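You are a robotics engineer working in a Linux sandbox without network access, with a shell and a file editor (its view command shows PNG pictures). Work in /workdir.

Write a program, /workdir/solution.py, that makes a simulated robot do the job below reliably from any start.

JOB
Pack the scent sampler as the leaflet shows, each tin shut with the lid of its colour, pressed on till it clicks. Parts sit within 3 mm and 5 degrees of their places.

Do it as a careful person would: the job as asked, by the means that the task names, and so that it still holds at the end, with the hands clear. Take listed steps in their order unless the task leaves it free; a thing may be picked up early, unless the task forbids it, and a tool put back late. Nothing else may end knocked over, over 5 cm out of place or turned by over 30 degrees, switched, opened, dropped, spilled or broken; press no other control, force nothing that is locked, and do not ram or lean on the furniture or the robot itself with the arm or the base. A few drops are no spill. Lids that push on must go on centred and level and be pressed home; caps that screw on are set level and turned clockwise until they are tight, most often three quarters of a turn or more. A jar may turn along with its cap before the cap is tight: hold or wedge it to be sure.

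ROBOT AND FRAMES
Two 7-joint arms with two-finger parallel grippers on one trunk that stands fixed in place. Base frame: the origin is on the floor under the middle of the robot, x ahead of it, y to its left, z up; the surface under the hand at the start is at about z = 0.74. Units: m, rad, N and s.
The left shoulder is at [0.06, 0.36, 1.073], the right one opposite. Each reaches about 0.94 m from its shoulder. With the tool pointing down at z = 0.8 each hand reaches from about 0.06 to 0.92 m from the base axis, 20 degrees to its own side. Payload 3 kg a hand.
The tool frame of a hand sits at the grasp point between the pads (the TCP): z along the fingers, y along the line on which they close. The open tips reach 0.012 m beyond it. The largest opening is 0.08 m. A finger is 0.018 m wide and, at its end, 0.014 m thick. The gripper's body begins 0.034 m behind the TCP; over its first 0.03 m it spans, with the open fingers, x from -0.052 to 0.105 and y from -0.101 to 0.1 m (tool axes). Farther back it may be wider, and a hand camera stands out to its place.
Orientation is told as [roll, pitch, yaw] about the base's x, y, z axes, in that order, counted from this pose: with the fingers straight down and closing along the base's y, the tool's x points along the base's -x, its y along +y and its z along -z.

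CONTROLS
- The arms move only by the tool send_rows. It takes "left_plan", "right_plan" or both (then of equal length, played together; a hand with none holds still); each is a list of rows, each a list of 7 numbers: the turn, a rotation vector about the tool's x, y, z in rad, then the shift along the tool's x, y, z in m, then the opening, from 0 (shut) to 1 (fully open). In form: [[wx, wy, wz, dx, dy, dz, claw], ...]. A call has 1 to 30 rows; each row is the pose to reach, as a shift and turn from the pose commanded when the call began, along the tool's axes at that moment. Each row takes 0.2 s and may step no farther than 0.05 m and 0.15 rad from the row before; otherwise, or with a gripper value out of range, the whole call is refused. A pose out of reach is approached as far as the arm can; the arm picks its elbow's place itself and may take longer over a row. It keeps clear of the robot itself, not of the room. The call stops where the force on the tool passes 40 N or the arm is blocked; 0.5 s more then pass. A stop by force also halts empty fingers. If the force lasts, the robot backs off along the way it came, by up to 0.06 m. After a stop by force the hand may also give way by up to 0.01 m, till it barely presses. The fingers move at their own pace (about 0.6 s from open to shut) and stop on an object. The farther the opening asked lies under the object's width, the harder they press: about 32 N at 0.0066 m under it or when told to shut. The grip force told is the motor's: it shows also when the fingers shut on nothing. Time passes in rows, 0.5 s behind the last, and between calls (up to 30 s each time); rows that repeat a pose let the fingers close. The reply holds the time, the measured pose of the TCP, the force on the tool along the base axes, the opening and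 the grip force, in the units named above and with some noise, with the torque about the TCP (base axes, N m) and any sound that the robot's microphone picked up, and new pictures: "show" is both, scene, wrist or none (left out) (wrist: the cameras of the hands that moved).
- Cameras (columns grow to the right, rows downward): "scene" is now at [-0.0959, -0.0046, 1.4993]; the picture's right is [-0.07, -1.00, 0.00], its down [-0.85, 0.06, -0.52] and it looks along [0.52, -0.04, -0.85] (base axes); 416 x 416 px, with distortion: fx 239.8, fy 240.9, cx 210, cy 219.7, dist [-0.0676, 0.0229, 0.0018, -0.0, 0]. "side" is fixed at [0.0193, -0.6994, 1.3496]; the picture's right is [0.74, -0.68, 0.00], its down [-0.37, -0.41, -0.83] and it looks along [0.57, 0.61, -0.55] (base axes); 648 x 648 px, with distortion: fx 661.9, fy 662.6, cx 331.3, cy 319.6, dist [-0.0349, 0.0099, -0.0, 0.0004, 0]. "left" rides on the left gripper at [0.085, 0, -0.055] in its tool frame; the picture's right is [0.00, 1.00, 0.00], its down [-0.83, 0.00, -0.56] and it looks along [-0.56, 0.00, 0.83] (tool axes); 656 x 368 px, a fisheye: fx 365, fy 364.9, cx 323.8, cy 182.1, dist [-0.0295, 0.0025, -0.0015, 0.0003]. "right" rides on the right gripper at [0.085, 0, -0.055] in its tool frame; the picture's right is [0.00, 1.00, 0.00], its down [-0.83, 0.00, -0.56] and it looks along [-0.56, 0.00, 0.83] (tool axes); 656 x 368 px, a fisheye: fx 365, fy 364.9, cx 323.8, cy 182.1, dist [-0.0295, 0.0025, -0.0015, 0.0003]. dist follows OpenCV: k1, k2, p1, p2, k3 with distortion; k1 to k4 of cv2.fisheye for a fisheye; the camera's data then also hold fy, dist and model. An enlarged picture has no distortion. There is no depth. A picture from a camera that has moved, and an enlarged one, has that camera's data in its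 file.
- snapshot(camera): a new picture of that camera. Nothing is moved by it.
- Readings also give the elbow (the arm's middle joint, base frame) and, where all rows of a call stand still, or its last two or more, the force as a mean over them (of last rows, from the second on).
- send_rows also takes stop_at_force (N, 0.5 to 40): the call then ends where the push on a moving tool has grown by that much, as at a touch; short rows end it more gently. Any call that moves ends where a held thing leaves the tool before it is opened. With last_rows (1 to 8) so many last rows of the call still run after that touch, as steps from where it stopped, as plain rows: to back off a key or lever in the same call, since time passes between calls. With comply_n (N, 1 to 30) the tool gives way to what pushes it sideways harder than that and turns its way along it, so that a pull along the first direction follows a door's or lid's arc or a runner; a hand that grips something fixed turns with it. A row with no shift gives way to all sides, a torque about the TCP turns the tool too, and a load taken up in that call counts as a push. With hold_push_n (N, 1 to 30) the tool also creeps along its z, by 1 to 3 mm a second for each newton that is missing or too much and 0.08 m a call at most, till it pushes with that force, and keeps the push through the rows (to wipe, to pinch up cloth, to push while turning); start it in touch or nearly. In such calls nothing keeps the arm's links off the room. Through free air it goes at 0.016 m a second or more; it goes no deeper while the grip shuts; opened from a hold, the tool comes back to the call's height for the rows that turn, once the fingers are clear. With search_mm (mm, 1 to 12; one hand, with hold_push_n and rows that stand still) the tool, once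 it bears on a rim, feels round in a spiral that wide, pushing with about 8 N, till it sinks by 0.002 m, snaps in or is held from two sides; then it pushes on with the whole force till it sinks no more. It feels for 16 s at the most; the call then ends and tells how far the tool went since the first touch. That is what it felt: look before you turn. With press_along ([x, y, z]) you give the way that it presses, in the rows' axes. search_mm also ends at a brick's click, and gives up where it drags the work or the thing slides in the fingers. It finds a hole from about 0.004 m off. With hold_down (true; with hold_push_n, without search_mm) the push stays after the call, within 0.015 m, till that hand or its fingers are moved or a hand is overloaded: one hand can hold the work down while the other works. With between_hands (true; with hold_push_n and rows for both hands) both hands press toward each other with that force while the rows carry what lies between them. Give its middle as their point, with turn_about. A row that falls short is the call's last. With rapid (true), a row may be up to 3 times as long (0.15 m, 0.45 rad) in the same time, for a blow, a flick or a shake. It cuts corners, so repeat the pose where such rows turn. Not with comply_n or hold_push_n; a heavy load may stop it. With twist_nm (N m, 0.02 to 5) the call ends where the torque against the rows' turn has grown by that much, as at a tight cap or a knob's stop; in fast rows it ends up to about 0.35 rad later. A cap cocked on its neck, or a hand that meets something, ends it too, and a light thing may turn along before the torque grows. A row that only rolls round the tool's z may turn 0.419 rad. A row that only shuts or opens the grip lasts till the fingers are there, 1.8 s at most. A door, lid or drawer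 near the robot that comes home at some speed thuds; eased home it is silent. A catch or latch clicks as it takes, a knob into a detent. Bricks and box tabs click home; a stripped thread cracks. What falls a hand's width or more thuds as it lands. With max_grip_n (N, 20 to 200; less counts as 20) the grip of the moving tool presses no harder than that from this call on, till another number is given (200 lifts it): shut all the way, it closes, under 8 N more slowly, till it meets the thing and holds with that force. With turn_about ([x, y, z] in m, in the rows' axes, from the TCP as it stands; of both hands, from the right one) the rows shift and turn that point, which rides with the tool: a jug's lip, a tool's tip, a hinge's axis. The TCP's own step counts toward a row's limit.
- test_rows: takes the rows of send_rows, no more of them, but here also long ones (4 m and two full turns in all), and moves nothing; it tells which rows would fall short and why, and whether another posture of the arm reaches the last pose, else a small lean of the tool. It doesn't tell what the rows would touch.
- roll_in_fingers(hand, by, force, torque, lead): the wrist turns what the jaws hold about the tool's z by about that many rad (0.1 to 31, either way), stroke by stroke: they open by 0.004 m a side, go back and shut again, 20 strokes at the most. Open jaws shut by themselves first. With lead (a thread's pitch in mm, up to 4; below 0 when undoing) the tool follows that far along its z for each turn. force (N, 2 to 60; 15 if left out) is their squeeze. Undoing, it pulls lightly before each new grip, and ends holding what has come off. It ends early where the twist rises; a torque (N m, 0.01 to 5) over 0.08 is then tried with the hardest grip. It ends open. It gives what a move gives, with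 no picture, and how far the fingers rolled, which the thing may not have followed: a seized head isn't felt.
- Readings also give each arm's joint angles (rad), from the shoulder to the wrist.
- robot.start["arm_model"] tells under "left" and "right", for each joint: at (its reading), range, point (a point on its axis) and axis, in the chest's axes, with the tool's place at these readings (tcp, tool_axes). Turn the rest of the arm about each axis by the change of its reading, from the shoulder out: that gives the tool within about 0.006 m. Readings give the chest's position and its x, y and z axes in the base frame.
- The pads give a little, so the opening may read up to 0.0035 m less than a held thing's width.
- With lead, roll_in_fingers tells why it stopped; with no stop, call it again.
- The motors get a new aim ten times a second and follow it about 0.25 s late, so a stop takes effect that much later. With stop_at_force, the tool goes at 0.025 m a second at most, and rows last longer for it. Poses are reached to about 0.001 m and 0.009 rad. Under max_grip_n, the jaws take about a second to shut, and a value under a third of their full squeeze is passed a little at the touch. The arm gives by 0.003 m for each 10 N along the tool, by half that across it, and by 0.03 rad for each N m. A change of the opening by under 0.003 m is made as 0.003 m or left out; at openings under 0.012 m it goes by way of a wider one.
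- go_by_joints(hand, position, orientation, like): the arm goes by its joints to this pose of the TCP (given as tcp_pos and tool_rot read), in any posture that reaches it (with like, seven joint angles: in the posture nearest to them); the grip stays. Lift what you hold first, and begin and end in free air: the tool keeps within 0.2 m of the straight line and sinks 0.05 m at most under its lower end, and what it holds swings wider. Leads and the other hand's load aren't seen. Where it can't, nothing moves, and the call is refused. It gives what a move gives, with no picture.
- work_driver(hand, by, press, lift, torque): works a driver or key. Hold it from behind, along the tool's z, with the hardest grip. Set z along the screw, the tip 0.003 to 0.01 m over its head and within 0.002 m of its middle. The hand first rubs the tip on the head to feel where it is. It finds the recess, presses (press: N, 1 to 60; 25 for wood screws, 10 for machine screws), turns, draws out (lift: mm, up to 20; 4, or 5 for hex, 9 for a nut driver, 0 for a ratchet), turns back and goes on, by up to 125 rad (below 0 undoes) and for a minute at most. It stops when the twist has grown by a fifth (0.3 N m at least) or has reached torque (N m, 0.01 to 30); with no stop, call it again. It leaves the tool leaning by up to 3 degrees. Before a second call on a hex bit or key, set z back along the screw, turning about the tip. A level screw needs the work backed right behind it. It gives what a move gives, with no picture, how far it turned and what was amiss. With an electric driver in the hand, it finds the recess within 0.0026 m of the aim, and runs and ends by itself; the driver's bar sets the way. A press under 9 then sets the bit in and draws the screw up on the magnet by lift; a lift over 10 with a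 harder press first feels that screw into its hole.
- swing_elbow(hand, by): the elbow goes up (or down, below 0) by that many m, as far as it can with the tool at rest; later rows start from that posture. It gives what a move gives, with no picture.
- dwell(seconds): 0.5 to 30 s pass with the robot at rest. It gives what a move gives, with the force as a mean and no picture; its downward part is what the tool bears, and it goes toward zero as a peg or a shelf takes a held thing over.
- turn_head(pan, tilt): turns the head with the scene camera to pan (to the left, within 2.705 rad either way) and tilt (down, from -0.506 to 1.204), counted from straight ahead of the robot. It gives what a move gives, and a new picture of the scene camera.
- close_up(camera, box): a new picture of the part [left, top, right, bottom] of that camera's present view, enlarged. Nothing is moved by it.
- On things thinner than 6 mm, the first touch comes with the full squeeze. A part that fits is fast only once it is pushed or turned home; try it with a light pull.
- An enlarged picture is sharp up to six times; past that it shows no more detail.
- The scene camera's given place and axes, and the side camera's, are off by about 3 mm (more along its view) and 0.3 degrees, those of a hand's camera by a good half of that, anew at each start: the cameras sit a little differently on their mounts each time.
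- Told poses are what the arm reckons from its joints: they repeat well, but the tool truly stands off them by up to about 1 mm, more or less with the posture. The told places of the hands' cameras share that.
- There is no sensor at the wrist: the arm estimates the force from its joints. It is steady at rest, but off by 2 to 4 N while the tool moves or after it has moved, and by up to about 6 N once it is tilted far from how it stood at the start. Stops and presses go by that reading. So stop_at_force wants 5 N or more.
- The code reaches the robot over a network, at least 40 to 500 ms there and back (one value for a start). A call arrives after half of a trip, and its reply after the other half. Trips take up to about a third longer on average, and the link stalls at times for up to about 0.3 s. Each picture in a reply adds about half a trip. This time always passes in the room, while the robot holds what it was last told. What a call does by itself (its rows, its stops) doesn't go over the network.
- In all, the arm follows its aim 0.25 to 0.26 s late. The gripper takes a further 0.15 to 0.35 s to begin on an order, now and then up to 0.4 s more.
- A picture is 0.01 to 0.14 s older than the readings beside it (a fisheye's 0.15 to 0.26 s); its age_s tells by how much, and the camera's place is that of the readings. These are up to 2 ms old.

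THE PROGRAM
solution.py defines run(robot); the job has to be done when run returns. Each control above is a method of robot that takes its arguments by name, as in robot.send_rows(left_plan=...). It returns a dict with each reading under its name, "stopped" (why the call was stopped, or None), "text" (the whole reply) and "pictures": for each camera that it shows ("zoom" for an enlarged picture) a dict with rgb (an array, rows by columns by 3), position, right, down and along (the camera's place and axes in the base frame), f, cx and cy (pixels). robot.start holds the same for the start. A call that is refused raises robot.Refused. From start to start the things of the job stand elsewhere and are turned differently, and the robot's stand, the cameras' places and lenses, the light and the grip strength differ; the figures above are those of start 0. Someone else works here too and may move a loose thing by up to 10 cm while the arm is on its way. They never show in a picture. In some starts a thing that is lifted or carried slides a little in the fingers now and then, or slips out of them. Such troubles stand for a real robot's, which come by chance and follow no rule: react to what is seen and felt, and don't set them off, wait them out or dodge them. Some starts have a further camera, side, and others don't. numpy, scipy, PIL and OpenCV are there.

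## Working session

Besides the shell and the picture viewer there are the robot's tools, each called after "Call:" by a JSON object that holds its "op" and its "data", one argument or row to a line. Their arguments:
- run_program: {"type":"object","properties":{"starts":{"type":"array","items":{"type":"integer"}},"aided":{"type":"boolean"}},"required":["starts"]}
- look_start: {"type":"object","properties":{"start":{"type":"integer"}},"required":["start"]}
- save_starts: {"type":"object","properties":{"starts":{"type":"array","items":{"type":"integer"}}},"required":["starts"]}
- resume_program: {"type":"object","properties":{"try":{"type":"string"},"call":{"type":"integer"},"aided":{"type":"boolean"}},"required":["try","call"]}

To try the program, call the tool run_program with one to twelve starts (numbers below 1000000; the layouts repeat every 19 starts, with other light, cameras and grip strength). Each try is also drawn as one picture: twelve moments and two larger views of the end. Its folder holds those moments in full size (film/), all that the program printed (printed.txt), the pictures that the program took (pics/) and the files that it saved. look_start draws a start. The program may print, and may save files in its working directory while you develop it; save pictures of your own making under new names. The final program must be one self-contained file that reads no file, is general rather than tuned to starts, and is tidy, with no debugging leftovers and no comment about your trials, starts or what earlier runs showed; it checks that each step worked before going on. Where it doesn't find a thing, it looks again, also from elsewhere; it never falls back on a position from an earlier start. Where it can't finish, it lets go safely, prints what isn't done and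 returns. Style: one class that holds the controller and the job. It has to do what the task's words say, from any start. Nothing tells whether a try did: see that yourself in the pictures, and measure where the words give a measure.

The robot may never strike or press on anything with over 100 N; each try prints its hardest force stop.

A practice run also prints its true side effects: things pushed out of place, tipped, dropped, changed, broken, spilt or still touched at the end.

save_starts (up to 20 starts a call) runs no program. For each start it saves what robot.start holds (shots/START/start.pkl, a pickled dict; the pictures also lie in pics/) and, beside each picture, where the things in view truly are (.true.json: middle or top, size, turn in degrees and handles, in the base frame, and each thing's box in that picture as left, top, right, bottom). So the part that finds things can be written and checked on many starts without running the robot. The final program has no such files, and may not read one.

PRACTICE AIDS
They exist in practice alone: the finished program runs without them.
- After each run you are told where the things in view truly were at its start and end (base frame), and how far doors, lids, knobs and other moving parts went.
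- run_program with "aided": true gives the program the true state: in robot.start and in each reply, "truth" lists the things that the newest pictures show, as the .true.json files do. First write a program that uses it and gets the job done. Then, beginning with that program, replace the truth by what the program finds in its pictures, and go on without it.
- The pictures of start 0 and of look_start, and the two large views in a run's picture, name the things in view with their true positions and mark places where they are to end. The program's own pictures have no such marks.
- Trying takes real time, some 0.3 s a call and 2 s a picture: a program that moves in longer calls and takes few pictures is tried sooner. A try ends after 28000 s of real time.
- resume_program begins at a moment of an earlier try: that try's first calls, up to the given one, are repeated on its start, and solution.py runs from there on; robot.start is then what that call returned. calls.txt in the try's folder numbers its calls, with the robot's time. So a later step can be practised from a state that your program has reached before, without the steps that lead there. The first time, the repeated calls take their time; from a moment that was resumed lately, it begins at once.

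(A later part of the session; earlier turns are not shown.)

```bash
cd /workdir && cat src/p6_job.py
```

```text
    # ------------------------------------------------------------------ keeping track

    def place_of(self, name):
        return self.apply(self.poses[name], self.shapes[name].centre[None])[0]

    def outline_of(self, name):
        return self.apply(self.poses[name], self.shapes[name].corners)

    def update(self, name, pose):
        """Notes a thing's pose; what is packed on it goes along, and so does a shut lid's tin."""
        if name in self.poses:
            change = pose @ np.linalg.inv(self.poses[name])
            for other in self.packed:
                if PLAN[other][0] == name:
                    self.update(other, change @ self.poses[other])
        for tin in self.riders(name)[1:]:
            self.poses[tin] = self.shifted(self.poses[tin], (pose - self.poses[tin])[:3, 3] * [1, 1, 0])
        if not self.shapes[name].period and self.tilt(pose) > 0.12:
            across = self.unit(np.cross(UP, pose[:3, 2]) + [0, 1e-6, 0])
            pose = pose.copy()
            pose[:3, 0], pose[:3, 1] = np.cross(across, pose[:3, 2]), across
            self.labelled.discard(name)
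        self.poses[name] = pose

    def may_overlap(self, name):
        """The things that may seem to share a thing's room: it fits on them, or they on it."""
        if name in ("case", "cover"):
            return [name, "case", "cover", *self.packed]
        others = [name, "stand", "case", "cover", *self.lost]
        if name.endswith("divider"):
            return others + [other for other in self.packed if other.endswith("divider")]
        return others + [name.replace("lid", "tin"), name.replace("tin", "lid")] * (
            name.replace("lid", "tin") in self.packed)

    def is_taken(self, name, pose, pictures):
        """Whether a sighting of a thing at `pose` is really one of another known thing."""
        shape = self.shapes[name]
        if shape.slides:
            slats = self.screens(name, *(other for other in self.poses if not self.shapes[other].slides))
            spots, shares = self.apply(pose, shape.spots.astype(float)), []
            for picture in pictures:
                shown = self.showing(shape, pose[None], picture)[1][0] & self.pixels(picture, spots)[2]
                shares += list(self.hidden(picture.position, 2 * spots[shown] - picture.position, slats))
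            return sum(shares) > 0.45 * len(shares)
        inner = shape.centre + (shape.skin - shape.centre) * 0.6
        return self.clearance(pose[None], inner, self.may_overlap(name), -np.inf)[0] < -1.5 * MM

    def settled(self, name, pose, slack=7 * MM):
        """A pose set level on what the thing stands on if it is within `slack` of that."""
        heights = np.array([TABLE_TOP, BOARD_TOP, self.shapes[name].floor])
        if name in PLAN and PLAN[name][0] in self.poses:
            goal = self.goal(name)[:3, 3]
            if np.linalg.norm(goal[:2] - pose[:2, 3]) < 0.008:
                heights = goal[2:]
        height = heights[np.argmin(np.abs(heights - pose[2, 3]))]
        if self.tilt(pose) > 12 * slack or abs(height - pose[2, 3]) > slack:
            return pose
        return self.frame((*pose[:2, 3], height), UP * self.yaw(pose))

    def seek(self, name, pictures, middle, span, ways=("upright", "leaning")):
        """The best sighting of a thing within `span` of `middle`, trying the ways in turn."""
        shape, best = self.shapes[name], Record(score=0.0)
        for way in ways:
            if best.score < shape.sure + (0.22 if name in self.handled else 0.08):
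                for sighting in self.sightings(name, pictures, middle, span, way):
                    sighting.score -= 0.04 * (way != "upright") + 0.08 * sum(
                        np.abs((sighting.pose - pose)[:3, 2:] * [0.03, 1]).max() < 0.01
                        for other, pose in self.mirages if other == name)
                    if sighting.score > best.score and not self.is_taken(name, sighting.pose, pictures):
                        best, sighting.pose = sighting, self.settled(name, sighting.pose)
        return best

    def refit(self, name, pose, pictures, doubt, *wider, axes=np.eye(3), good=None):
        """Fits a thing near the pose expected, or within a `wider` doubt if that fits far better."""
        shape, screens = self.shapes[name], self.screens(name)

        def rated(start, spread, window, handicap):
            fit = self.fit(shape, start, pictures, spread, screens, window, axes)
            fit.score = fit.edges * min(1, 0.7 + fit.paint) - handicap
            return fit

        best, to_base = rated(pose, doubt, 2 * MM, 0.0), np.kron(np.eye(2), axes)
        for spread in wider:
            if best.score < (good or shape.good):
                steps = self.random.normal(size=(2, 3000, 6)).prod(0) * spread @ to_base.T
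                cloud = self.nudged(pose, steps[:, :3], steps[:, 3:], shape.pivot)
                starts = [pose, *self.search(shape, cloud, pictures, np.abs(to_base) @ spread / 3)]
                starts += [self.shifted(pose, axes[:, 2] * depth)
                           for depth in np.arange(3 * MM, 2.2 * spread[2], 3 * MM)]
                if shape.slides:
                    starts.append(self.slid(shape, best.pose, pictures))
                fits = [rated(start, spread, 2 * MM, 0.06 * (name in PLAN)) for start in starts]
                best = max([best] + [fit for fit in fits if fit.count > 0.8 * best.count],
                           key=lambda fit: fit.score)
        return best

    def level_doubts(self, name, *shifts):
        """Doubts about a resting thing that may lie off by these distances, but not in height."""
        spin = 8 * bool(self.shapes[name].period) + 0.001
        return np.array([[shift, shift, 0.4 * MM, 0.002, 0.002, spin * shift] for shift in shifts])

    def follow(self, name, pictures, sure=None):
        """Measures a resting thing near its known pose. Returns whether it is there.

        Whether it leans or stands proud is judged only from pictures from different places.
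        """
        shape, pose = self.shapes[name], self.settled(name, self.poses[name])
        doubts, free = self.level_doubts(name, 2 * MM, 7 * MM), np.r_[[5 * MM] * 3, shape.swings]
        if name not in PLAN or np.ptp([picture.position for picture in pictures], axis=0).max() < 0.02:
            sighting = self.refit(name, pose, pictures, *doubts)
        else:
            level = self.settled(name, pose, 0.05)
            sighting = self.refit(name, level, pictures, *doubts, free, axes=level[:3, :3])
            if self.tilt(pose) > 0.01:
                sighting.score += 0.04 * (self.tilt(sighting.pose) < 0.01)
                sighting = max(self.refit(name, pose, pictures, free, free, axes=pose[:3, :3], good=0.9),
                               sighting, key=lambda fit: fit.score)
        found = sighting.score * self.ends_seen(name, sighting.pose, pictures) ** 0.5 > (sure or shape.sure) and not (
            shape.slides and self.is_taken(name, sighting.pose, pictures))
        if found:
            self.update(name, self.settled(name, sighting.pose, 3 * MM))
        return found

    def review(self, picture):
        """Looks whether the loose things in a picture are still where they were."""
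        for name in [name for name in self.poses if name not in (*self.packed, *self.lost, "stand")]:
            shape, pose, screens = self.shapes[name], self.poses[name], self.screens(name)
            showing = self.showing(shape, pose[None], picture)[0].sum()
            if len(self.visible_edges(shape, pose, picture, screens)) < 0.7 * showing:
                continue
            there = self.fit(shape, pose, [picture], [3 * MM] * 3 + [0.01] * 3, screens, 3 * MM)
            there.score = there.edges * min(1, 0.6 + there.paint)
            if there.score < 0.7 * shape.sure:
                sighting = self.seek(name, [picture], self.place_of(name)[:2], 0.13, ["upright"])
                if sighting.score > shape.sure + 0.05:
                    self.labelled.discard(name)
                    self.update(name, sighting.pose)
                elif there.score < 0.4 * shape.sure:
                    self.lost.add(name)

    def survey(self, names):
        """Looks over the whole table, from more places if need be, till the things are found."""
        self.lost.update(names)
        for count, views in enumerate(SURVEY_VIEWS):
            pictures = []
            for hand, side in zip(HANDS, (1, -1)):
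                for x, y, z, ahead in views:
                    self.travel(hand, self.viewing([x, side * y - 0.06, z],
                                                   [ahead, side * y - 0.06, BOARD_TOP]), WIDEST_GAP)
                    pictures.append(self.glance(hand))
            for name in names:
                ways = ["upright"] + ["leaning", "fallen"][:1 + bool(count or self.handled)] * (name in PLAN)
                self.spot(name, pictures, *(LEAFLET_AREA if name == "leaflet" else WORKING_AREA), ways)
            names = [name for name in names if name in self.lost]
            if not names:
                return
        raise Trouble("not found: " + ", ".join(names))

    def look_at(self, point, distance, earlier=(), subject=()):
        hand, tool = self.vantage(point, distance, earlier, subject)
        with suppress(Shortfall):
            self.travel(hand, tool, WIDEST_GAP)
        return hand

    def locate(self, name):
        """Measures a thing from close by and from two sides; if it has gone, looks round for it.

        What is near its place is measured against the case.
        """
        for _ in range(3):
            if name not in self.lost:
                pictures, inside = [], name in PLAN and self.misfit(name)[0] < 0.03
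                for _ in range(2):
                    hand = self.look_at(self.place_of(name), 0.15 + self.shapes[name].radius,
                                        [picture.position for picture in pictures], subject=[name])
                    if not pictures:
                        self.review(self.glance(hand))
                    pictures.append(self.zoom(hand, self.outline_of(name), 150 if inside else 45))
                if not (inside and self.follow_case(pictures[:1])
                        and all([self.register(picture) for picture in pictures])):
                    self.reconcile(name, pictures)
                if self.follow(name, pictures):
                    if self.shapes[name].slides and sum(self.notch_votes(name, p) for p in pictures) < -0.3:
                        self.poses[name] = self.poses[name] @ self.frame((0, 0, 22 * MM), (np.pi, 0, 0))
                    return pictures
                self.mirages.append((name, self.poses[name]))
            self.look_round(name)
        raise Trouble(f"the {name} cannot be made out")

    def look_round(self, name):
        """Finds a thing that was moved or dropped near where it was last known."""
        middle, pictures = self.place_of(name) * [1, 1, 0] + UP * (BOARD_TOP + 0.02), []
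        ways = ["upright"] + ["leaning", "fallen"] * (name in PLAN)
        self.labelled.discard(name)
        self.packed.discard(name)
        self.lost.add(name)
        for _ in range(3):
            hand = self.look_at(middle, 0.3, [picture.position for picture in pictures])
            pictures.append(self.zoom(hand, middle + [(x, y, 0) for x, y in self.oblong(0.15, 0.15)]))
            self.review(pictures[-1])
            if len(pictures) > 1 and self.spot(name, pictures, middle[:2], 0.14, ways):
                return
        self.survey([name])

    def spot(self, name, pictures, middle, span, ways):
        """Notes where a lost thing is, if it shows in the pictures. Returns whether it does."""
        sighting = self.seek(name, pictures, middle, span, ways)
        if sighting.score > self.shapes[name].sure:
            self.update(name, sighting.pose)
            self.lost.discard(name)
        return name not in self.lost

    def notch_votes(self, name, picture):
        """How clearly a divider's notches show where its pose has them (+) or opposite (-)."""
        shape, pose, votes = self.shapes[name], self.poses[name], 0.0
        screens = picture.screens + self.screens(name)
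        for z, sign in ((0, 1), (22, -1)):
            inner = z + 3 * sign
            for spot, face in (((0, 0, z), -sign * UP), ((0, 2, inner), (0, 1, 0)), ((0, -2, inner), (0, -1, 0))):
                for notch in shape.notches:
                    along = notch + np.array([-10, -8, 8, 10, -1.5, -0.5, 0.5, 1.5]) * MM
                    points = self.apply(pose, np.array(spot) * MM + along[:, None] * [1, 0, 0])
                    columns, rows, inside = self.pixels(picture, points)
                    facing = self.unit(picture.position - points[5]) @ pose[:3, :3] @ face
                    if inside.all() and facing > 0.3 and not self.hidden(picture.position, points, screens).any():
                        tones = picture.tone[rows, columns]
                        contrast = np.linalg.norm(tones[4:] - np.median(tones[:4], 0), axis=1).mean()
                        votes += sign * facing * np.log(np.clip(contrast / 0.28, 0.5, 4))
        return votes * (-1 if len(shape.notches) == 2 else 1)

    def label_votes(self, name, picture):
        """For every degree round a tin, how clearly its label (+) or its paint (-) shows."""
        foot = self.refit(name, self.poses[name], [picture], *self.level_doubts(name, 2 * MM)).pose[:3, 3]
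        outs = self.frame(turn=np.radians(np.arange(360))[:, None] * UP)[:, :3, 0]
        points = foot + (outs * 24.4 + np.array([4, 26, 9, 10, 14, 18, 19])[:, None, None] * UP) * MM
        columns, rows, inside = self.pixels(picture, points)
        tints = picture.tone[rows, columns] - picture.tone[rows, columns].mean(-1, keepdims=True)
        columns, rows, _ = self.pixels(picture, foot + (outs * 9 + 33 * UP) * MM)
        wax = np.median(picture.tone[rows, columns], 0)
        paint = tints[:2].mean(0)
        contrast = wax - wax.mean() - paint
        share = np.median(((tints[2:] - paint) * contrast).sum(-1), 0) / ((contrast ** 2).sum(-1) + 0.01)
        facing = (outs * self.unit(picture.position - points[3])).sum(1)
        shown = inside.all(0) & ~self.hidden(picture.position, points[0], picture.screens + self.screens(name))
        return np.clip(4 * (share - 0.42), -1, 1) * shown * np.clip(3 * facing - 0.45, 0, 1)

    def read_label(self, name, pictures):
        """Turns a tin's frame to its label, looking from more sides till an end of it is seen."""
        window = np.abs(self.wrap(np.arange(360), 360)) <= LABEL_HALF_ANGLE
        votes = sum(self.label_votes(name, picture) for picture in pictures)
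        for looks in range(5):
            scores = np.array([np.roll(window, k) @ votes for k in range(360)])
            likely = np.exp(1j * np.radians(np.flatnonzero(scores > scores.max() - 1.5))).mean()
            if abs(likely) > (0.9995 if looks < 3 else 0.997) and scores.max() > 6:
< truncated lines 256-434 >
...for _ in range(5):
            tool = self.poses[base] @ seat @ self.grasp
            if not self.solve(hand, tool[None])[1][0]:
                break
            over = self.shifted(tool, UP * self.shapes[name].looking)
            self.travel(hand, over)
            pictures = [self.glance(hand), self.zoom(hand, np.vstack(
                [self.outline_of(name), self.apply(self.poses[base] @ seat, self.shapes[name].corners)]))]
            if not self.shapes[name].slides:
                self.weigh_up(pictures[1:])
            if not (self.follow_case(pictures) and (base == "case" or self.follow(base, pictures))):
                self.find_case_again()
                continue
            if self.shapes[name].slides:
                pictures.append(self.side_view())
                self.weigh_up(pictures[1:])
                if self.notch_votes(name, pictures[2]) < -0.7:
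                    raise Trouble(f"the {name} is upside down")
            tool = self.poses[base] @ seat @ self.grasp
            if (np.linalg.norm(tool[:2, 3] - over[:2, 3]) < 5 * MM
                    and np.linalg.norm(self.turn_between(tool, over)) < 0.05):
                return tool
        raise Trouble(f"the {name} cannot be lined up with its place")

    def follow_case(self, pictures):
        """Measures the case in pictures from one place. Returns whether it is there."""
        return self.follow("case", pictures, 0.4)

    def register(self, picture, reach=2 * MM):
        """Corrects the camera's place in a picture, by about `reach`, from where the case shows.

        Returns whether the case showed well enough for that.
        """
        known = self.poses["case"]
        sighting = self.refit("case", known, [picture], [reach, reach, MM, 0.002, 0.002, 0.004],
                              np.array([2 * reach, 2 * reach, MM, 0.002, 0.002, 0.004]))
        good = sighting.score > 0.4 and sighting.count > 60
        if good:
            self.displace(picture, known @ np.linalg.inv(sighting.pose))
        return good

    def reconcile(self, name, pictures):
        """Shifts pictures, no farther than an arm's place may be off, to agree on a thing."""
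        pose, doubts = self.settled(name, self.poses[name]), self.level_doubts(name, 4 * MM, 5 * MM)
        places = np.array([self.refit(name, pose, [picture], *doubts).pose[:3, 3] for picture in pictures])
        for picture, step in zip(pictures, places.mean(0) - places):
            picture.position = picture.position + step / max(1, np.linalg.norm(step) / (1.4 * MM))

    def find_case_again(self):
        """Finds the case from higher up, with a thing still in hand."""
        hand = self.holder
        self.carry(hand, self.shifted(self.aims[hand], UP * max(0.02, 0.93 - self.aims[hand][2, 3])), rests=1)
        pictures = [self.glance(hand), self.zoom(hand, self.outline_of("case"))]
        sighting = self.seek("case", pictures, self.place_of("case")[:2], 0.13, ["upright"])
        if sighting.score < self.shapes["case"].sure - 0.05:
            raise Trouble("the case is not where it was")
        self.update("case", sighting.pose)

    def set_down(self, tool):
        """Lowers the held thing till it rests, near `tool`. Returns how far short it stopped."""
        hand, hover = self.holder, self.shifted(tool, UP * self.shapes[self.held].hover)
        if self.aims[hand][2, 3] < hover[2, 3] or not self.carry(
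                hand, self.shifted(tool, UP * (self.aims[hand][2, 3] - tool[2, 3] - 0.01)), hover, touch=8, rests=1):
            aim = self.nudged(self.aims[hand], (tool - self.tool(hand))[:3, 3],
                              self.turn_between(self.tool(hand), tool), np.zeros(3))
            self.carry(hand, self.shifted(aim, UP * (self.aims[hand][2, 3] - aim[2, 3] - 2 * MM)),
                       self.shifted(aim, -2.5 * MM * UP), touch=6, pace=3 * MM)
        return self.tool(hand)[2, 3] - tool[2, 3]

    def release(self, room):
        """Opens the fingers and draws them up."""
        hand, self.holder, self.held = self.holder, None, None
        self.move(hand, gap=self.opening(self.width, room))
        self.carry(hand, self.shifted(self.aims[hand], UP * 0.045), pace=0.015)

    def transfer(self, name):
        """Moves a thing to its place, or a step nearer."""
        move = self.route(name)
        if not move:
            return self.drag(name)
        seat = np.linalg.inv(self.poses[PLAN[name][0]]) @ move.end
        way = self.grip(name, move.first)
        self.carry(self.holder, self.shifted(self.aims[self.holder], way * 0.012), pace=0.008)
        if move.second:
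            self.hand_over(move)
        if move.final:
            self.insert(seat)
            self.release(move.room)
        else:
            self.lay_down(move.end, move.room)

    def lay_down(self, end, room):
        """Leaves the held thing at the pose `end` on the board."""
        name = self.held
        self.travel(self.holder, self.shifted(end @ self.grasp, UP * 0.04))
        if self.tilt(end) < 0.05:
            with suppress(Trouble):
                self.weigh_up([self.zoom(self.holder, self.outline_of(name))])
        self.set_down(end @ self.grasp)
        self.release(room)
        self.update(name, end)

    def insert(self, seat):
        """Sets the held thing into its place.

        If it catches, an oblong thing is tried a little to each side, and all is measured afresh.
        """
        name, shape = self.held, self.shapes[self.held]
        for _ in range(3):
            tool = self.align(seat)
            for offset in SIDE_STEPS if shape.period else SIDE_STEPS[:1]:
                short = self.set_down(self.shifted(tool, self.poses[name][:3, :2] @ offset * MM))
                if short < shape.proud:
                    return
                self.carry(self.holder, self.shifted(self.aims[self.holder], UP * 7 * MM), pace=4 * MM)
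                if abs(short - WALL_HEIGHT) > 4 * MM:
                    break
        raise Trouble(f"the {name} does not go into its place")

    def fingertips(self, name, tops, shift=np.zeros(3)):
        """A hand and a tool pose that put the shut fingers on one of the `tops`, or None.

        They have room to move on by `shift` from there.
        """
        turns = self.frame(turn=(np.arange(12)[:, None] * np.pi / 6 + self.yaw(self.poses[name])) * UP)
        tools = np.concatenate([self.frame(top) @ turns @ hold.grasp for top in tops
                                for hold in self.holds((0, 0, 0), 0, LEANS, 12, 9)])
        for share in np.linspace(0, 1, 2 + int(np.linalg.norm(shift) / 0.02)):
            moved = self.shifted(tools, shift * share)
            tools = tools[(self.clearance(moved, self.hand.body_skin) > 0.004) & (self.clearance(
                self.shifted(moved, 2 * MM * UP), self.hand_points(0)[::2], [name]) > MM)]
            if not len(tools):
                return None
        costs = np.array([np.maximum(self.awkwardness(hand, tools), self.awkwardness(hand, self.shifted(tools, shift)))
                          + (hand != self.working)
                          + 0.3 * np.arccos(np.clip(tools[:, :3, 0] @ self.aims[hand][:3, 0], -1, 1))
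                          for hand in HANDS])
        which, best = np.unravel_index(np.argmin(costs), costs.shape)
        return (HANDS[which], tools[best]) if np.isfinite(costs[which, best]) else None

    def touch(self, hand, tool):
        """Sets the shut fingers down on something, at about this pose."""
        self.travel(hand, self.shifted(tool, UP * 0.025), 0.0, settle=False)
        self.clicks = 0
        self.carry(hand, self.shifted(tool, -0.004 * UP), touch=6, pace=3 * MM)

    def drag(self, name):
        """Slides a thing that no hand can grip into the open, with the shut fingers on it."""
        shape, pose = self.shapes[name], self.poses[name]
        middles = self.place_of(name) + np.outer([0, -0.3, 0.3, -0.6, 0.6], pose[:3, 0]) * shape.radius
        cloud = self.apply(pose, self.skin(shape.solids, 3 * MM))
        tops = [(*middle[:2], cloud[np.linalg.norm((cloud - middle)[:, :2], axis=1) < 0.01, 2].max())
                for middle in middles[:5 if shape.slides else 1]]
        angles = self.yaw(pose) + np.arange(8) * np.pi / 4
        ways = np.column_stack([np.cos(angles), np.sin(angles), 0 * angles])
        for distance in (0.012, 0.025, 0.05, 0.08, 0.12):
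            for shift in distance * ways[np.argsort(ways @ (pose[:3, 3] - MEETING_POINT))]:
                path = self.frame(np.outer(np.linspace(0, 1.1, 7), shift) + 2 * MM * UP) @ pose
                rooms = self.clearance(path, shape.skin, [name], -np.inf)
                end = self.shifted(pose, shift * 0.8)
                plan = (rooms.min() > min(0, rooms[0]) - MM
                        and any(np.isfinite(self.options(hand, name, end).cost).any() for hand in HANDS)
                        and self.fingertips(name, tops, shift))
                if plan:
                    hand, tool = plan
                    self.touch(hand, tool)
                    self.move(hand, self.shifted(self.aims[hand], shift), pace=5 * MM, hold_push_n=5,
                              press_along=(-tool[2, :3]).tolist())
                    self.update(name, self.shifted(pose, shift))
                    return self.carry(hand, self.shifted(self.aims[hand], 0.05 * UP), pace=0.015)
        raise Trouble(f"no hand can get at the {name}")

    def press(self, name):
        """Presses a lid home with the shut fingers, harder and harder till it clicks."""
        top = self.apply(self.poses[name], np.array([[0, 0, self.shapes[name].height]]))[0]
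        plan = self.fingertips(name, [top])
        if not plan:
            raise Trouble(f"no hand can press on the {name}")
        hand, tool = plan
        inward = self.unit((self.shoulders[hand] - top) * [1, 1, 0])
        way = self.unit(PRESS_SLANT * inward - UP)
        self.touch(hand, tool)
        for force in (18, 26, 30):
            if not self.clicks:
                self.move(hand, rests=8, hold_push_n=force, press_along=(way @ tool[:3, :3]).tolist())
        if not self.clicks:
            self.carry(hand, self.shifted(self.aims[hand], 3 * MM * way), touch=6, pace=MM)
        eased = self.shifted(self.aims[hand], -0.012 * way)
        self.move(hand, eased, pace=3 * MM)
        self.move(hand, self.shifted(eased, UP * 0.06), gap=WIDEST_GAP, rests=1)
        if not self.clicks:
            raise Trouble(f"the {name} did not click")

    def centre_tin(self, lid):
        """Slides a shut tin by its lid to the middle of its cell."""
        picks = [self.options(hand, lid, self.poses[lid]) for hand in HANDS]
        move = self.best_move(lid, picks, picks, [0])
        if not np.isfinite(move.cost):
            raise Trouble(f"no hand can get at the {lid}")
        way = (self.goal(PLAN[lid][0]) - self.poses[lid])[:3, 3] * [1, 1, 0]
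        self.grip(lid, move.first)
        self.carry(self.holder, self.shifted(self.aims[self.holder], way), touch=8, pace=MM, rests=1)
        self.release(move.room)

    def let_go(self):
        """Puts down what is held, on a free spot or where it came from, and parks the hands."""
        for hand in sorted(self.astir - {self.holder}):
            self.withdraw(hand)
        hand, name, self.working = self.holder, self.held, None
        if name:
            end = self.resting_place(name, hand, self.grasp, self.width, [np.eye(4), self.source])
            self.lay_down(self.source if end is None else end, 0.004)
            self.withdraw(hand)

    # ------------------------------------------------------------------ the job

    def misfit(self, name):
        """How far a thing lies from its place: sideways, in height and in angle."""
        shape = self.shapes[name]
        offset = np.linalg.inv(self.goal(name)) @ self.poses[name]
        turn = self.wrap(self.yaw(offset), shape.period or 2 * np.pi) * bool(shape.period or name in self.labelled)
        return np.linalg.norm(offset[:2, 3]), abs(offset[2, 3]), max(abs(turn), self.tilt(offset))

    def is_in_place(self, name):
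        sideways, height, angle = self.misfit(name)
        return sideways < self.shapes[name].play and height < 3 * MM and angle < 0.05

    def advance(self, name):
        """Looks at a part and does the next thing it needs. Returns whether it needed nothing."""
        pictures = self.locate(name)
        for other in sorted(self.lost):
            with suppress(Trouble):
                self.look_round(other)
        if name.endswith("lid") and name in self.packed:
            if self.is_in_place(PLAN[name][0]):
                return True
            self.centre_tin(name)
        elif name.endswith("tin") and name not in self.labelled:
            if self.tilt(self.poses[name]) < 0.12 and self.poses[name][2, 3] < BOARD_TOP + 4 * MM:
                self.read_label(name, pictures)
            self.transfer(name)
        elif not self.is_in_place(name):
            self.transfer(name)
        elif name.endswith("lid"):
            self.press(name)
            self.packed.add(name)
        else:
            self.packed.add(name)
            return True
        return False

    def install(self, name):
        """Brings one part to its place and makes sure of it, starting afresh after any trouble."""
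        self.setbacks = 0
        for _ in range(14):
            try:
                if self.advance(name):
                    return
            except (Trouble, self.robot.Refused) as trouble:
                print(f"Trying again: {trouble}")
                self.setbacks += 1
                self.rest()
        raise Trouble(f"the {name} could not be put in its place")

    def rest(self):
        """Lets go and parks the hands, with a few attempts if that is hindered."""
        for _ in range(3):
            with suppress(Trouble, self.robot.Refused):
                return self.let_go()

    def pack(self):
        for hand in HANDS:
            self.calibrate(hand)
        self.survey(["leaflet", "case", *PLAN])
        rack = [self.poses[name] for name in PLAN if name.endswith("divider")]
        self.poses["stand"] = self.frame(np.mean(rack, 0)[:3, 3] * [1, 1, 0] + UP * BOARD_TOP,
                                         UP * self.yaw(rack[0]))
        self.board_outline = ConvexHull(np.vstack(
            [self.outline_of(name) if name in ("stand", "case") else self.place_of(name)[None]
             for name, pose in self.poses.items() if name != "leaflet" and self.tilt(pose) < 0.03])[:, :2]).equations
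        for name in PLAN:
            self.install(name)

    def work(self):
        try:
            self.pack()
        except (Trouble, self.robot.Refused) as trouble:
            print(f"Stopped: {trouble}. Not done: "
                  + ", ".join(name for name in PLAN if name not in self.packed))
        self.rest()


def run(robot):
    Packer(robot).work()
```

```bash
cd /workdir && sed -n 250,440p src/p6_job.py
```

```text
        window = np.abs(self.wrap(np.arange(360), 360)) <= LABEL_HALF_ANGLE
        votes = sum(self.label_votes(name, picture) for picture in pictures)
        for looks in range(5):
            scores = np.array([np.roll(window, k) @ votes for k in range(360)])
            likely = np.exp(1j * np.radians(np.flatnonzero(scores > scores.max() - 1.5))).mean()
            if abs(likely) > (0.9995 if looks < 3 else 0.997) and scores.max() > 6:
                self.labelled.add(name)
                self.poses[name] = self.frame(self.poses[name][:3, 3], UP * (np.angle(likely) + np.pi / 2))
                return
            hand = self.look_at(self.place_of(name), 0.18, [p.position for p in pictures], subject=[name])
            pictures.append(self.zoom(hand, self.outline_of(name)))
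            if not self.follow(name, pictures[-1:]):
                raise Trouble(f"the {name} has moved")
            votes += self.label_votes(name, pictures[-1])

    def calibrate(self, hand):
        """Finds how a hand's camera sits on its mount from where it sees the open fingers."""
        for attempt in range(4):
            if attempt or self.gap(hand) < 0.07:
                self.travel(hand, self.shifted(self.parks[hand], [0.05 * attempt, 0, 0]), WIDEST_GAP)
            picture, tool, pads = self.glance(hand), self.tool(hand), self.pads_shape(self.gap(hand))
            picture.screens = []
            best = max((self.fit(pads, pose, [picture], [4 * MM] * 3 + [0.002] * 3, window=MM)
                        for pose in self.search(pads, tool[None], [picture], [3 * MM] * 3 + [0] * 3)),
                       key=lambda sighting: sighting.edges, default=Record(edges=0))
            if best.edges > 0.7:
                self.camera_errors[hand] = np.linalg.inv(best.pose) @ tool
                return
        raise Trouble(f"the {hand} camera does not show the fingers")

    # ------------------------------------------------------------------ handling

    def travel(self, hand, target, gap=None, settle=True):
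        """Takes a hand up, across and down to `target`, with the other one out of a long way."""
        other, far = OTHER[hand], np.linalg.norm((target - self.aims[hand])[:3, 3]) > 0.06
        if other in self.astir and other != self.holder and (far or hand != self.holder):
            self.park(other)
        self.astir.add(hand)
        self.working = self.holder or hand
        if hand in self.twisted:
            self.swing(hand, self.shifted(target, MEETING_POINT - target[:3, 3]))
        self.cross(hand, target, gap, settle)

    def cross(self, hand, target, gap=None, settle=False):
        points = [self.hand_points(max(self.gap(hand), gap or 0))[::4], self.hand.body_skin]
        carried = self.riders(self.held) if hand == self.holder else []
        points += [self.apply(self.in_hand(name), self.shapes[name].skin) for name in carried]
        way = self.crossing(hand, target, np.vstack(points), carried, 0.013 if carried else 0.02)
        if way[-1][2, 3] - target[2, 3] > MM and not carried:
            way.append(target)
        self.carry(hand, *way[int(way[0][2, 3] - self.aims[hand][2, 3] < MM):], gap=gap, rests=int(settle))

    def park(self, hand):
        """Takes an empty hand to its own side, and back to the usual posture if it has left that."""
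        if hand not in self.twisted:
            self.cross(hand, self.parks[hand])
        if np.abs(self.joints(hand) - self.solve(hand, self.parks[hand][None])[0]).max() > 0.8 or hand in self.twisted:
            self.swing(hand, self.parks[hand])
        self.astir.discard(hand)

    def withdraw(self, hand):
        """Draws an empty hand away from whatever it is at, and parks it."""
        if hand in self.twisted:
            self.move(hand, gap=self.gap(hand) + 0.016)
            self.carry(hand, self.aims[hand] @ self.frame(-STAND_OFF * UP), pace=0.015)
        elif self.aims[hand][2, 3] < 0.87:
            self.move(hand, self.shifted(self.aims[hand], UP * (0.88 - self.aims[hand][2, 3])), pace=0.02)
        self.park(hand)

    def in_hand(self, name):
        return np.linalg.inv(self.grasp) @ np.linalg.inv(self.poses[self.held]) @ self.poses[name]

    def carry(self, hand, *poses, touch=None, **options):
        """Moves a hand and what it holds. With `touch` (N), returns whether it met something."""
        if touch:
            options.update(stop_at_force=touch, pace=options.get("pace", 5 * MM))
        stopped = self.move(hand, *poses, **options)
        self.check_hold(stopped)
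        if stopped and not touch:
            raise Trouble(stopped)
        return bool(stopped)

    def check_hold(self, stopped):
        """Keeps track of the held thing after a move, and notices if it has slipped out."""
        if self.held:
            name, hand = self.held, self.holder
            for other, pose in [(other, self.in_hand(other)) for other in self.riders(name)]:
                self.poses[other] = self.tool(hand) @ pose
            if "left the tool" in (stopped or "") or self.gap(hand) < max(self.width - 6 * MM, MM):
                self.held = self.holder = None
                self.lost.add(name)
                raise Trouble(f"the {name} slipped out")

    def opening(self, width, room):
        return min(WIDEST_GAP, width + LEAST_SPARE + 2 * np.clip(room - 1.5 * MM, 2 * MM, 5 * MM))

    def grip(self, name, take):
        """Grips a resting thing after a last look from just above it, and lifts it a little."""
        hand, tool = take.hand, self.poses[name] @ take.grasp
        way = self.unit(UP - tool[:3, 1] * tool[2, 1])
        rise = self.outline_of(name)[:, 2].max() + 0.034 - tool[2, 3]
        self.travel(hand, self.shifted(tool, way * rise), self.opening(take.width, take.room))
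        sighting = self.refit(name, self.poses[name], [self.zoom(hand, self.outline_of(name))],
                              *self.level_doubts(name, MM, 4 * MM))
        if sighting.score < self.shapes[name].sure - 0.1:
            raise Trouble(f"the {name} is no longer there")
        self.source = self.poses[name] = self.settled(name, sighting.pose, 3 * MM)
        self.close_on(name, take, way * (rise - 0.006))
        return way

    def close_on(self, name, take, start):
        """Brings the open fingers round a thing, from `start` off its grasp, and shuts them."""
        hand, tool, gap = take.hand, self.poses[name] @ take.grasp, self.gap(take.hand)
        self.carry(hand, self.shifted(tool, start), tool, touch=8)
        if np.linalg.norm(self.tool(hand)[:3, 3] - tool[:3, 3]) > 3 * MM:
            raise Trouble(f"the fingers met something beside the {name}")
        self.move(hand, gap=0.0)
        if not MM < self.gap(hand) < take.width + 3 * MM:
            self.move(hand, gap=gap)
            raise Trouble(f"the fingers did not close on the {name}")
        miss = np.linalg.inv(tool) @ self.tool(hand)
        self.grasp = take.grasp @ self.frame(miss[:3, 3] * [1, 0, 1], (0, miss[0, 2], 0))
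        self.holder, self.held, self.width = hand, name, min(take.width, self.gap(hand) + 2 * MM)
        self.handled.add(name)

    def hand_over(self, move):
        """Passes the held thing to the other hand, high above the table."""
        name, giver, taker = self.held, self.holder, move.second.hand
        if taker in self.astir:
            self.park(taker)
        self.move(taker, gap=move.second.width + 0.016)
        self.travel(giver, self.shifted(self.aims[giver], MEETING_POINT - self.aims[giver][:3, 3]), settle=False)
        self.swing(giver, move.meeting @ self.grasp, twist=True)
        self.weigh_up([self.zoom(giver, self.outline_of(name))])
        self.swing(taker, self.poses[name] @ move.second.grasp @ self.frame(-STAND_OFF * UP), twist=True)
        for distance in (STAND_OFF, 0.04):
            self.carry(taker, self.poses[name] @ move.second.grasp @ self.frame(-distance * UP), rests=1)
            self.weigh_up([self.zoom(taker, self.outline_of(name))], taker)
        self.close_on(name, move.second, -0.03 * self.tool(taker)[:3, 2])
        self.withdraw(giver)

    def weigh_up(self, pictures, taker=None):
        """Measures how the held thing sits in the fingers.

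        The pictures of a `taker`, who is about to take it over, tell where it is for that hand.
        """
        name, tool = self.held, self.tool(self.holder)
        shape, axes = self.shapes[name], self.tool(taker or self.holder)[:3, :3]
        swing = min(0.25, 0.01 / shape.radius)
        spin = 0.008 if shape.period else 1e-6
        doubts = np.array([[1.5 * MM, 0.7 * MM, 0.3 * MM, 0.002, 0.003, spin],
                           [6 * MM, MM, 6 * MM, 0.01, swing, spin]])
        if name == "cover":
            doubts[1, 4:] = 0.03
        if taker:
            doubts[:, :3], doubts[:, 3:] = np.array([[2, 2, 0.7], [5, 5, 1]]) * MM, 0.01
        elif shape.slides and len(pictures) > 1:
            doubts[0] = [3 * MM, 0.7 * MM, 3 * MM, 0.002, 0.03, spin]
        elif shape.slides:
            doubts[1, 2:] = doubts[0, 2:]
        sighting = self.refit(name, self.poses[name], pictures, *doubts, axes=axes)
        if sighting.score < shape.sure - 0.1:
            raise Trouble(f"the {name} cannot be made out in the fingers")
        sunk = self.poses[name][2, 3] - sighting.pose[2, 3]
        self.poses[name] = self.shifted(sighting.pose, UP * sunk * (abs(sunk) < 2.5 * MM and not taker))
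        self.grasp = np.linalg.inv(self.poses[name]) @ tool

    def side_view(self):
        """The other hand's picture of a held divider over the case, whose ends its own cannot see."""
        name, middle = self.held, self.place_of(self.held)
        hand, along = OTHER[self.holder], self.poses[name][:3, 0]
        if hand not in self.astir:
            self.look_at(middle - 0.03 * UP, 0.28, middle + [along, -along, UP], [name])
        picture = self.zoom(hand, np.vstack([self.outline_of(name), self.outline_of("case")]))
        self.register(picture)
        return picture

    def align(self, seat):
        """Brings the held thing over its place, `seat` in the frame of what it goes on.

        Returns the tool pose that puts it there.
        """
        hand, name = self.holder, self.held
        base = PLAN[name][0]
        for _ in range(5):
            tool = self.poses[base] @ seat @ self.grasp
            if not self.solve(hand, tool[None])[1][0]:
                break
            over = self.shifted(tool, UP * self.shapes[name].looking)
            self.travel(hand, over)
            pictures = [self.glance(hand), self.zoom(hand, np.vstack(
```

```bash
cd /workdir && cat build.py ed.py src/log.py src/drop.py sm.py dev.py; ls; ls tries 2>/dev/null | tail -20
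```

```text
import sys,glob
src=''.join(open(f).read() for f in sorted(glob.glob('/workdir/src/p*.py')))
open('/workdir/packer.py','w').write(src)
if len(sys.argv)>1:
    open('/workdir/solution.py','w').write(src+(open('/workdir/src/'+sys.argv[1]+'.py').read().replace("exec(open('/workdir/src/log.py').read())",open('/workdir/src/log.py').read()) if sys.argv[1]!='final' else ''))
import glob
def rep(a,b,count=1):
    hits=[f for f in glob.glob('/workdir/src/p*.py') if a in open(f).read()]
    assert len(hits)==1,(a,hits); s=open(hits[0]).read(); assert s.count(a)==count,(a,s.count(a)); open(hits[0],'w').write(s.replace(a,b))
def span(a,b,new):
    """replace from the start of text a up to the start of text b (or end of file if b is None)"""
    hits=[f for f in glob.glob('/workdir/src/p*.py') if a in open(f).read()]
    assert len(hits)==1,(a,hits); s=open(hits[0]).read(); i=s.index(a); j=s.index(b,i+1) if b else len(s); open(hits[0],'w').write(s[:i]+new+s[j:])
def method(name,new):
    """replace a whole method (decorators are kept)"""
    import re
    a='    def %s('%name; hits=[f for f in glob.glob('/workdir/src/p*.py') if a in open(f).read()]
    assert len(hits)==1,(a,hits); s=open(hits[0]).read(); i=s.index(a); m=re.search(r'\n\n(    def |    @|    # ---|\ndef )',s[i:])
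    j=i+m.start()+1 if m else len(s); open(hits[0],'w').write(s[:i]+new+(s[j:] if new else s[j+1:]))


def _hook():
    import functools, pickle, time
    f=open('log.txt','w',buffering=1); depth=[0]; T={}; calls=[0]
    np.set_printoptions(precision=1,suppress=True,linewidth=200)
    import builtins
    def log(*a): builtins.print('%3d'%calls[0]+' '*depth[0],*a,file=f)
    NM={'case':'sampler case','cover':'case cover','first short divider':'short divider','second short divider':'short divider','leaflet':'sampler leaflet'}
    def err(P,name,pose):
        ts=T.get(NM.get(name,name)); c=P.apply(pose,P.shapes[name].centre[None])[0]
        s='%s y%.1f t%.1f'%(c*1000,np.degrees(P.yaw(pose)),np.degrees(P.tilt(pose)))
        if ts:
            t=min(ts,key=lambda t:np.linalg.norm(c-t['centre']))
            s+=' |err %s y%.0f t%d'%((c-t['centre'])*1000,P.wrap(np.degrees(P.yaw(pose))-t['yaw'],np.degrees(P.shapes[name].period or 2*np.pi)),t['tilt'])
        return s
    def wrap(name,before=None,after=None):
        old=getattr(Packer,name)
        @functools.wraps(old)
        def new(P,*a,**k):
            if before: log(name,before(P,*a,**k)); depth[0]+=1
            try: r=old(P,*a,**k)
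            except Exception as e:
                if before and not getattr(e,'seen',0): log('!!',name,repr(e)[:200]); e.seen=1
                raise
            finally:
                if before: depth[0]-=1
            if after:
                s=after(P,r,*a,**k)
                if s: log(name,s)
            return r
        setattr(Packer,name,new)
    def called(P,r,control,**k):
        calls[0]+=1; new={}
        for t in r.get('truth') or []: new.setdefault(t['name'],[]).append(t)
        T.update(new)
        if control in('snapshot','close_up'):
            pickle.dump(dict(poses=P.poses,shifts=P.camera_errors,T=T,held=P.held,holder=P.holder,width=P.width,astir=P.astir,lost=P.lost,board=P.board_outline,labelled=P.labelled,cam=k.get('camera'),working=P.working,grasp=P.grasp,packed=P.packed,readings={a:v for a,v in P.readings.items() if a.startswith(('left_','right_'))},pic={k:{a:b for a,b in v.items() if a!='rgb'} for k,v in r['pictures'].items()}),open('st%03d.pkl'%calls[0],'wb'))
            return
        ex=[l for l in r['text'].split('\n') if not l.startswith(('t:','left','right','chest','head','stopped'))]
        if (r.get('stopped') and 'as was asked' not in r['stopped']) or ex or 'hold_push_n' in k:
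            h=k.get('hand') or ('left' if 'left_plan' in k else 'right'); return '%s %s F%s %s'%((r.get('stopped') or '').replace('the force on the tool changed by as much as was asked','F').split('; the commanded')[0][:150],np.array(r[h+'_tcp_pos'])*1000,np.array(r[h+'_ft_force']),ex)
    wrap('call',None,called)
    wrap('notch_votes',None,lambda P,r,*a:'%.1f'%r)
    oldmove=Packer.move
    def move(P,hand,*poses,**k):
        try: return oldmove(P,hand,*poses,**k)
        except Shortfall:
            st=np.linalg.inv(P.aims[hand])@poses[-1]
            try: tx=P.robot.test_rows(**{hand+'_plan':[[*Rotation.from_matrix(st[:3,:3]).as_rotvec(),*st[:3,3],1.0]]})['text']
            except Exception as e: tx=repr(e)
            log('SHORT',hand,P.tool(hand)[:3,3]*1000,'to',poses[-1][:3,3]*1000,np.round(P.joints(hand),1),tx[:300].replace('\n',' ')); calls[0]+=1; raise
    Packer.move=move
    first=lambda P,*a,**k:a[0] if a else ''
    for n in('install','look_round','survey','calibrate','press','centre_tin','let_go','find_case_again',): wrap(n,first)
    wrap('hand_over',lambda P,m:'%s'%(m.second.hand)); wrap('swing',None,lambda P,r,h,*a,**k:'%s %s %s'%(h,np.round(P.joints(h),1),P.tool(h)[:3,3]*1000))
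    for n in('turn_over','bring_case_nearer','inspect','drag'):
        if hasattr(Packer,n): wrap(n,first)
    wrap('calibrate',None,lambda P,r,h:'%s'%(P.camera_errors[h][:3,3]*1000))
    wrap('refit',None,lambda P,r,n,*a,**k:'%s e%.2f p%.2f n%d %s'%(n,r.edges,r.paint,r.count,err(P,n,r.pose)))
    wrap('seek',None,lambda P,r,n,*a,**k:'%s s%.2f %s'%(n,r.score,err(P,n,r.pose) if r.score else ''))
    wrap('read_label',None,lambda P,r,n,*a:'%s %s'%(n in P.labelled,err(P,n,P.poses[n])))
    def tl(P,t): return '%s lean %.0f yaw %.0f'%(t[:3,3]*1000,180-np.degrees(P.tilt(t)),np.degrees(P.yaw(t@TOOL_DOWN)))
    wrap('route',None,lambda P,r,n:r and '%s%s final=%s cost %.1f pick %s drop %s room %.1f %.1f'%(r.first.hand,'>'*bool(r.second),r.final,r.cost,tl(P,P.poses[n]@r.first.grasp),tl(P,r.end@(r.second or r.first).grasp),r.first.room*1000,r.room*1000))
    wrap('set_down',None,lambda P,r,t:'short by %.1f off %s turn %s'%(r*1000,(P.tool(P.holder)-t)[:2,3]*1000,np.degrees(P.turn_between(t,P.tool(P.holder)))))
    wrap('close_on',None,lambda P,r,n,m,s:'gap %.1f'%(P.gap(m.hand)*1000))

    wrap('is_in_place',None,lambda P,r,n:'%s %s'%(r,np.array(P.misfit(n))*1000) if P.misfit(n)[0]<0.03 else None)
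    def end(P,r):
        pickle.dump(dict(poses=P.poses,packed=P.packed),open('end.pkl','wb')); return 't %.0f cpu %.0f'%(P.readings['t'],time.process_time())
    wrap('work',None,end)
    return log,wrap,T
_log,_wrap,_T=_hook()
def print(*a): _log('PRINT',*a)
exec(open('/workdir/src/log.py').read())
ONLY=list(PLAN)[:3]
DROP={n:1 for n in ONLY}
_i=Packer.install
def _inst(P,n):
    if n in ONLY: _i(P,n)
_a=Packer.advance
def _adv(P,n):
    if P.setbacks>4: raise KeyError(n)
    return _a(P,n)
Packer.advance=_adv
Packer.install=_inst
_c=Packer.carry
def _carry(P,hand,*poses,**k):
    n=P.held
    if n and hand==P.holder and DROP.get(n,0)>0 and np.linalg.norm((poses[-1]-P.aims[hand])[:2,3])>0.05:
        DROP[n]-=1; rng=np.random.default_rng(int(P.robot.start['pictures']['left']['rgb'].sum())+len(P.packed))
        way=[P.aims[hand],*poses]; L=np.cumsum([0]+[np.linalg.norm((b-a)[:3,3]) for a,b in zip(way,way[1:])])
        s=rng.uniform(0.15,0.95)*L[-1]; i=np.searchsorted(L,s)
        P.move(hand,*poses[:i-1],P.between(way[i-1],way[i],(s-L[i-1])/(L[i]-L[i-1])))
        _log('DROP',n,P.tool(hand)[:3,3]*1000)
        P.move(hand,P.shifted(P.aims[hand],P.unit((way[i]-way[i-1])[:3,3])*0.04),gap=P.gap(hand)+0.012,pace=0.008); P.move(hand,gap=0.0); P.check_hold(None)
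    return _c(P,hand,*poses,**k)
Packer.carry=_carry
"""sm.py run... : compact summary of logs; final errors from truth"""
import sys,re,glob
for pat in sys.argv[1:]:
  for run in sorted(glob.glob('runs/'+pat)):
    out=[]
    for l in open(run+'/log.txt'):
        w=l.split(); c,k=w[0],w[1]
        if k=='install' : out.append('| %s %s'%(c,w[2][:2]+w[-1][0]))
        elif k=='set_down': out.append('%.0f'%float(w[4]))
        elif k=='hand_over': pass
        elif k=='is_in_place' and w[2]=='False': out.append('NOT'+re.sub(r'\s+',' ',' '.join(w[3:])))
        elif k=='route': out.append(w[2][0].upper()+'>'*('>' in w[2])+'-stage'*('final=False' in l))
        elif k in('look_round','centre_tin','level_slat','find_case_again','hand_over','drag') or k=='survey' and c!='2': out.append('%s@%s'%(k,c))
        elif k=='PRINT': out.append('[%s %s]'%(c,' '.join(w[4 if w[2]=='Trying' else 2:])[:60]))
        elif k in('DROP','SHORT'): out.append(k+'@'+c)
        elif k=='seek' and int(c)>15 and 'err' in l and float(re.findall(r' s([\d.]+) ',l)[0])>.5: out.append('<%s%s %s>'%(w[2][:2],re.findall(r' s0?([\d.]+) ',l)[0],re.findall(r' (t[\d]+)',l)[0]+'/'+w[-1]))
        elif k=='!!': out.append('!!%s %s'%(c,' '.join(w[3:])[8:70]))
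        elif k=='call' and 'heard' in l: out.append(re.findall(r"heard: ([^']*)",l)[0])
        elif k=='work': out.append(' '.join(w[1:]))
    print(run[5:],' '.join(out))
import json,cv2,numpy as np,glob
from mont import mont
def load(path):
    path=path[:-4] if path.endswith('.png') else path
    p=json.load(open(path+'.json'))
    for k in('position','right','down','along','dist'):
        if k in p: p[k]=np.array(p[k],float)
    p['rgb']=cv2.imread(path+'.png')[:,:,::-1].copy()
    return p
def proj(p,X):
    d=np.asarray(X,float)-p['position']; x,y,z=d@p['right'],d@p['down'],d@p['along']
    fy=p.get('fy',p['f'])
    if p.get('model')=='fisheye':
        r=np.hypot(x,y)+1e-12; th=np.arctan2(r,z); k=p['dist']
        td=th*(1+k[0]*th**2+k[1]*th**4+k[2]*th**6+k[3]*th**8)
        a,b=td*x/r,td*y/r
    else:
        a,b=x/z,y/z
        if p.get('model')=='radial':
            k=p['dist'];r2=a*a+b*b;s=1+k[0]*r2+k[1]*r2**2+k[4]*r2**3
            a,b=a*s+2*k[2]*a*b+k[3]*(r2+2*a*a),b*s+k[2]*(r2+2*b*b)+2*k[3]*a*b
    return np.stack([p['cx']+p['f']*a,p['cy']+fy*b],-1)
def ortho(p,O,U,V,ur,vr,res,grid=0.01,gain=1.0):
    us=np.arange(ur[0],ur[1],res);vs=np.arange(vr[0],vr[1],res)
    X=np.array(O)+us[None,:,None]*np.array(U)+vs[:,None,None]*np.array(V)
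    m=proj(p,X).astype(np.float32)
    im=cv2.remap(p['rgb'],m[...,0],m[...,1],cv2.INTER_CUBIC)[:,:,::-1].copy()
    if gain!=1: im=(255*(im/255.)**(1/gain)).astype(np.uint8)
    if grid:
        for u in np.arange(np.ceil(ur[0]/grid),ur[1]/grid)*grid:
            x=int(round((u-ur[0])/res));cv2.line(im,(x,0),(x,8),(0,255,255),1);cv2.putText(im,'%d'%round(u*1000),(x-8,20),0,0.35,(0,255,255),1)
        for v in np.arange(np.ceil(vr[0]/grid),vr[1]/grid)*grid:
            y=int(round((v-vr[0])/res));cv2.line(im,(0,y),(8,y),(0,255,255),1);cv2.putText(im,'%d'%round(v*1000),(10,y+4),0,0.35,(0,255,255),1)
    return im
import pickle
from scipy.spatial.transform import Rotation as Rot
def truth(s):
    T={}
    for f in sorted(glob.glob(f'shots/{s}/pics/*.true.json')):
        for t in json.load(open(f))['things']: T[(t['name'],tuple(t['centre']))]=t
    return list(T.values())
def tpose(t):
    a=np.radians(t['yaw']); M=np.eye(4); M[:3,:3]=Rot.from_rotvec([0,0,a]).as_matrix(); M[:3,3]=t['centre']; M[2,3]-=t['size'][2]/2
    if t['name']=='sampler case': M[:3,3]+=M[:3,1]*0.008
    return M
def mk():
    import packer
    P=packer.Packer.__new__(packer.Packer); P.random=np.random.default_rng(0); P.shapes=P.make_shapes(); return P
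def draw(P,pic,items,scale=1,gain=1.3):
    im=(255*(pic.rgb[:,:,::-1]/255.)**(1/gain)).astype(np.uint8); im=cv2.resize(im,None,fx=scale,fy=scale,interpolation=cv2.INTER_CUBIC)
    for it in items:
        sh,pose=it[:2]; ch=P.visible_edges(sh,pose,pic,it[2] if len(it)>2 else [])
        for u,v in P.project(pic,P.apply(pose,sh.points[ch].astype(float))):
            cv2.circle(im,(int(((u+.5)*scale-.5)*16),int(((v+.5)*scale-.5)*16)),18,(255,255,0),-1,cv2.LINE_AA,4)
    return im
from types import SimpleNamespace as NS
def mk(s=0):
    import packer
    return packer.Packer(NS(start=pickle.load(open(f'shots/{s}/start.pkl','rb'))))
def state(run,call):
    """Packer + picture as they were at a picture call of a logged run"""
    import packer
    s=pickle.load(open(f'runs/{run}/st%03d.pkl'%call,'rb')); P=mk(int(run.split('start')[1])%19)
    P.poses,P.camera_errors,P.held,P.grasp,P.packed,P.T=s['poses'],s['shifts'],s['held'],s['grasp'],s['packed'],s['T']; P.readings={**P.readings,**s['readings']}
    P.camera_errors={h:(e if e.ndim==2 else padcal(run,h)) for h,e in P.camera_errors.items()}
    (cam,meta),=s['pic'].items()
    sts=sorted(glob.glob(f'runs/{run}/st*.pkl')); fs=[f for f in sorted(glob.glob(f'runs/{run}/pics/*.png'),key=lambda f:int(f.split('/')[-1].split('_')[0])) if '/000_' not in f]
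    f=fs[sts.index(f'runs/{run}/st%03d.pkl'%call)]; raw=dict(meta,rgb=cv2.imread(f)[:,:,::-1].copy())
    P.holder,P.width,P.astir,P.lost,P.board_outline,P.labelled=s.get('holder') or (s['held'] and s.get('working')),s.get('width'),s.get('astir',set()),s.get('lost',set()),s.get('board'),s.get('labelled',set())
    hand=min(('left','right'),key=lambda h:np.linalg.norm(P.tool(h)[:3,3]-raw['position'])); P.working=s.get('working') or hand
    P.holder=P.holder or (P.held and hand)
    return P,P.taken_by(hand,raw)
def calls(run): return [int(f.split('st')[-1][:-4]) for f in sorted(glob.glob(f'runs/{run}/st*.pkl'))]
def marks(P,pic,sh,pose,scr=(),scale=1,gain=1.3,im=None):
    """samples coloured by clarity: green good, red bad"""
    if im is None: im=cv2.resize((255*(pic.rgb[:,:,::-1]/255.)**(1/gain)).astype(np.uint8),None,fx=scale,fy=scale,interpolation=cv2.INTER_CUBIC)
    ch=P.visible_edges(sh,pose,pic,scr); c=P.edge_offsets(sh,pose,pic,ch,0.00045)[2]
    for (u,v),k in zip(P.project(pic,P.apply(pose,sh.points[ch].astype(float))),c):
        cv2.circle(im,(int(((u+.5)*scale-.5)*16),int(((v+.5)*scale-.5)*16)),24,(0,int(255*k),int(255*(1-k))),-1,cv2.LINE_AA,4)
    return im

_pc={}
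def padcal(run,h):
    if (run,h) not in _pc:
        _pc[run,h]=np.eye(4); o=[k for k in('left','right') if k!=h][0]; had=(run,o) in _pc; _pc.setdefault((run,o),np.eye(4))
        P,pic=state(run,calls(run)[0 if h=='left' else 2]); P.glance=lambda h:pic; P.calibrate(h); _pc[run,h]=P.camera_errors[h]
        if not had: del _pc[run,o]
    return _pc[run,h]
aided.py
ba.py
build.py
cal.py
dev.py
e1.py
e10.py
e11.py
e12.py
e13.py
e14.py
e15.py
e16.py
e17.py
e18.py
e19.py
e2.py
e20.py
e21.py
e22.py
e23.py
e3.py
e4.py
e5.py
e6.py
e7.py
e8.py
e9.py
ed.py
log.txt
mont.py
packer.py
pics
runs
sh.py
shots
show.py
sm.py
solution.py
src
src_bak1
start0
t1.py
t10.py
t11.py
t12.py
t13.py
t14.py
t15.py
t16.py
t17.py
t18.py
t19.py
t2.py
t20.py
t21.py
t22.py
t23.py
t24.py
t25.py
t26.py
t27.py
t28.py
t29.py
t3.py
t30.py
t31.py
t32.py
t33.py
t34.py
t35.py
t36.py
t37.py
t4.py
t5.py
t6.py
t7.py
t8.py
t9.py
tr.py
truth19.txt
v
```

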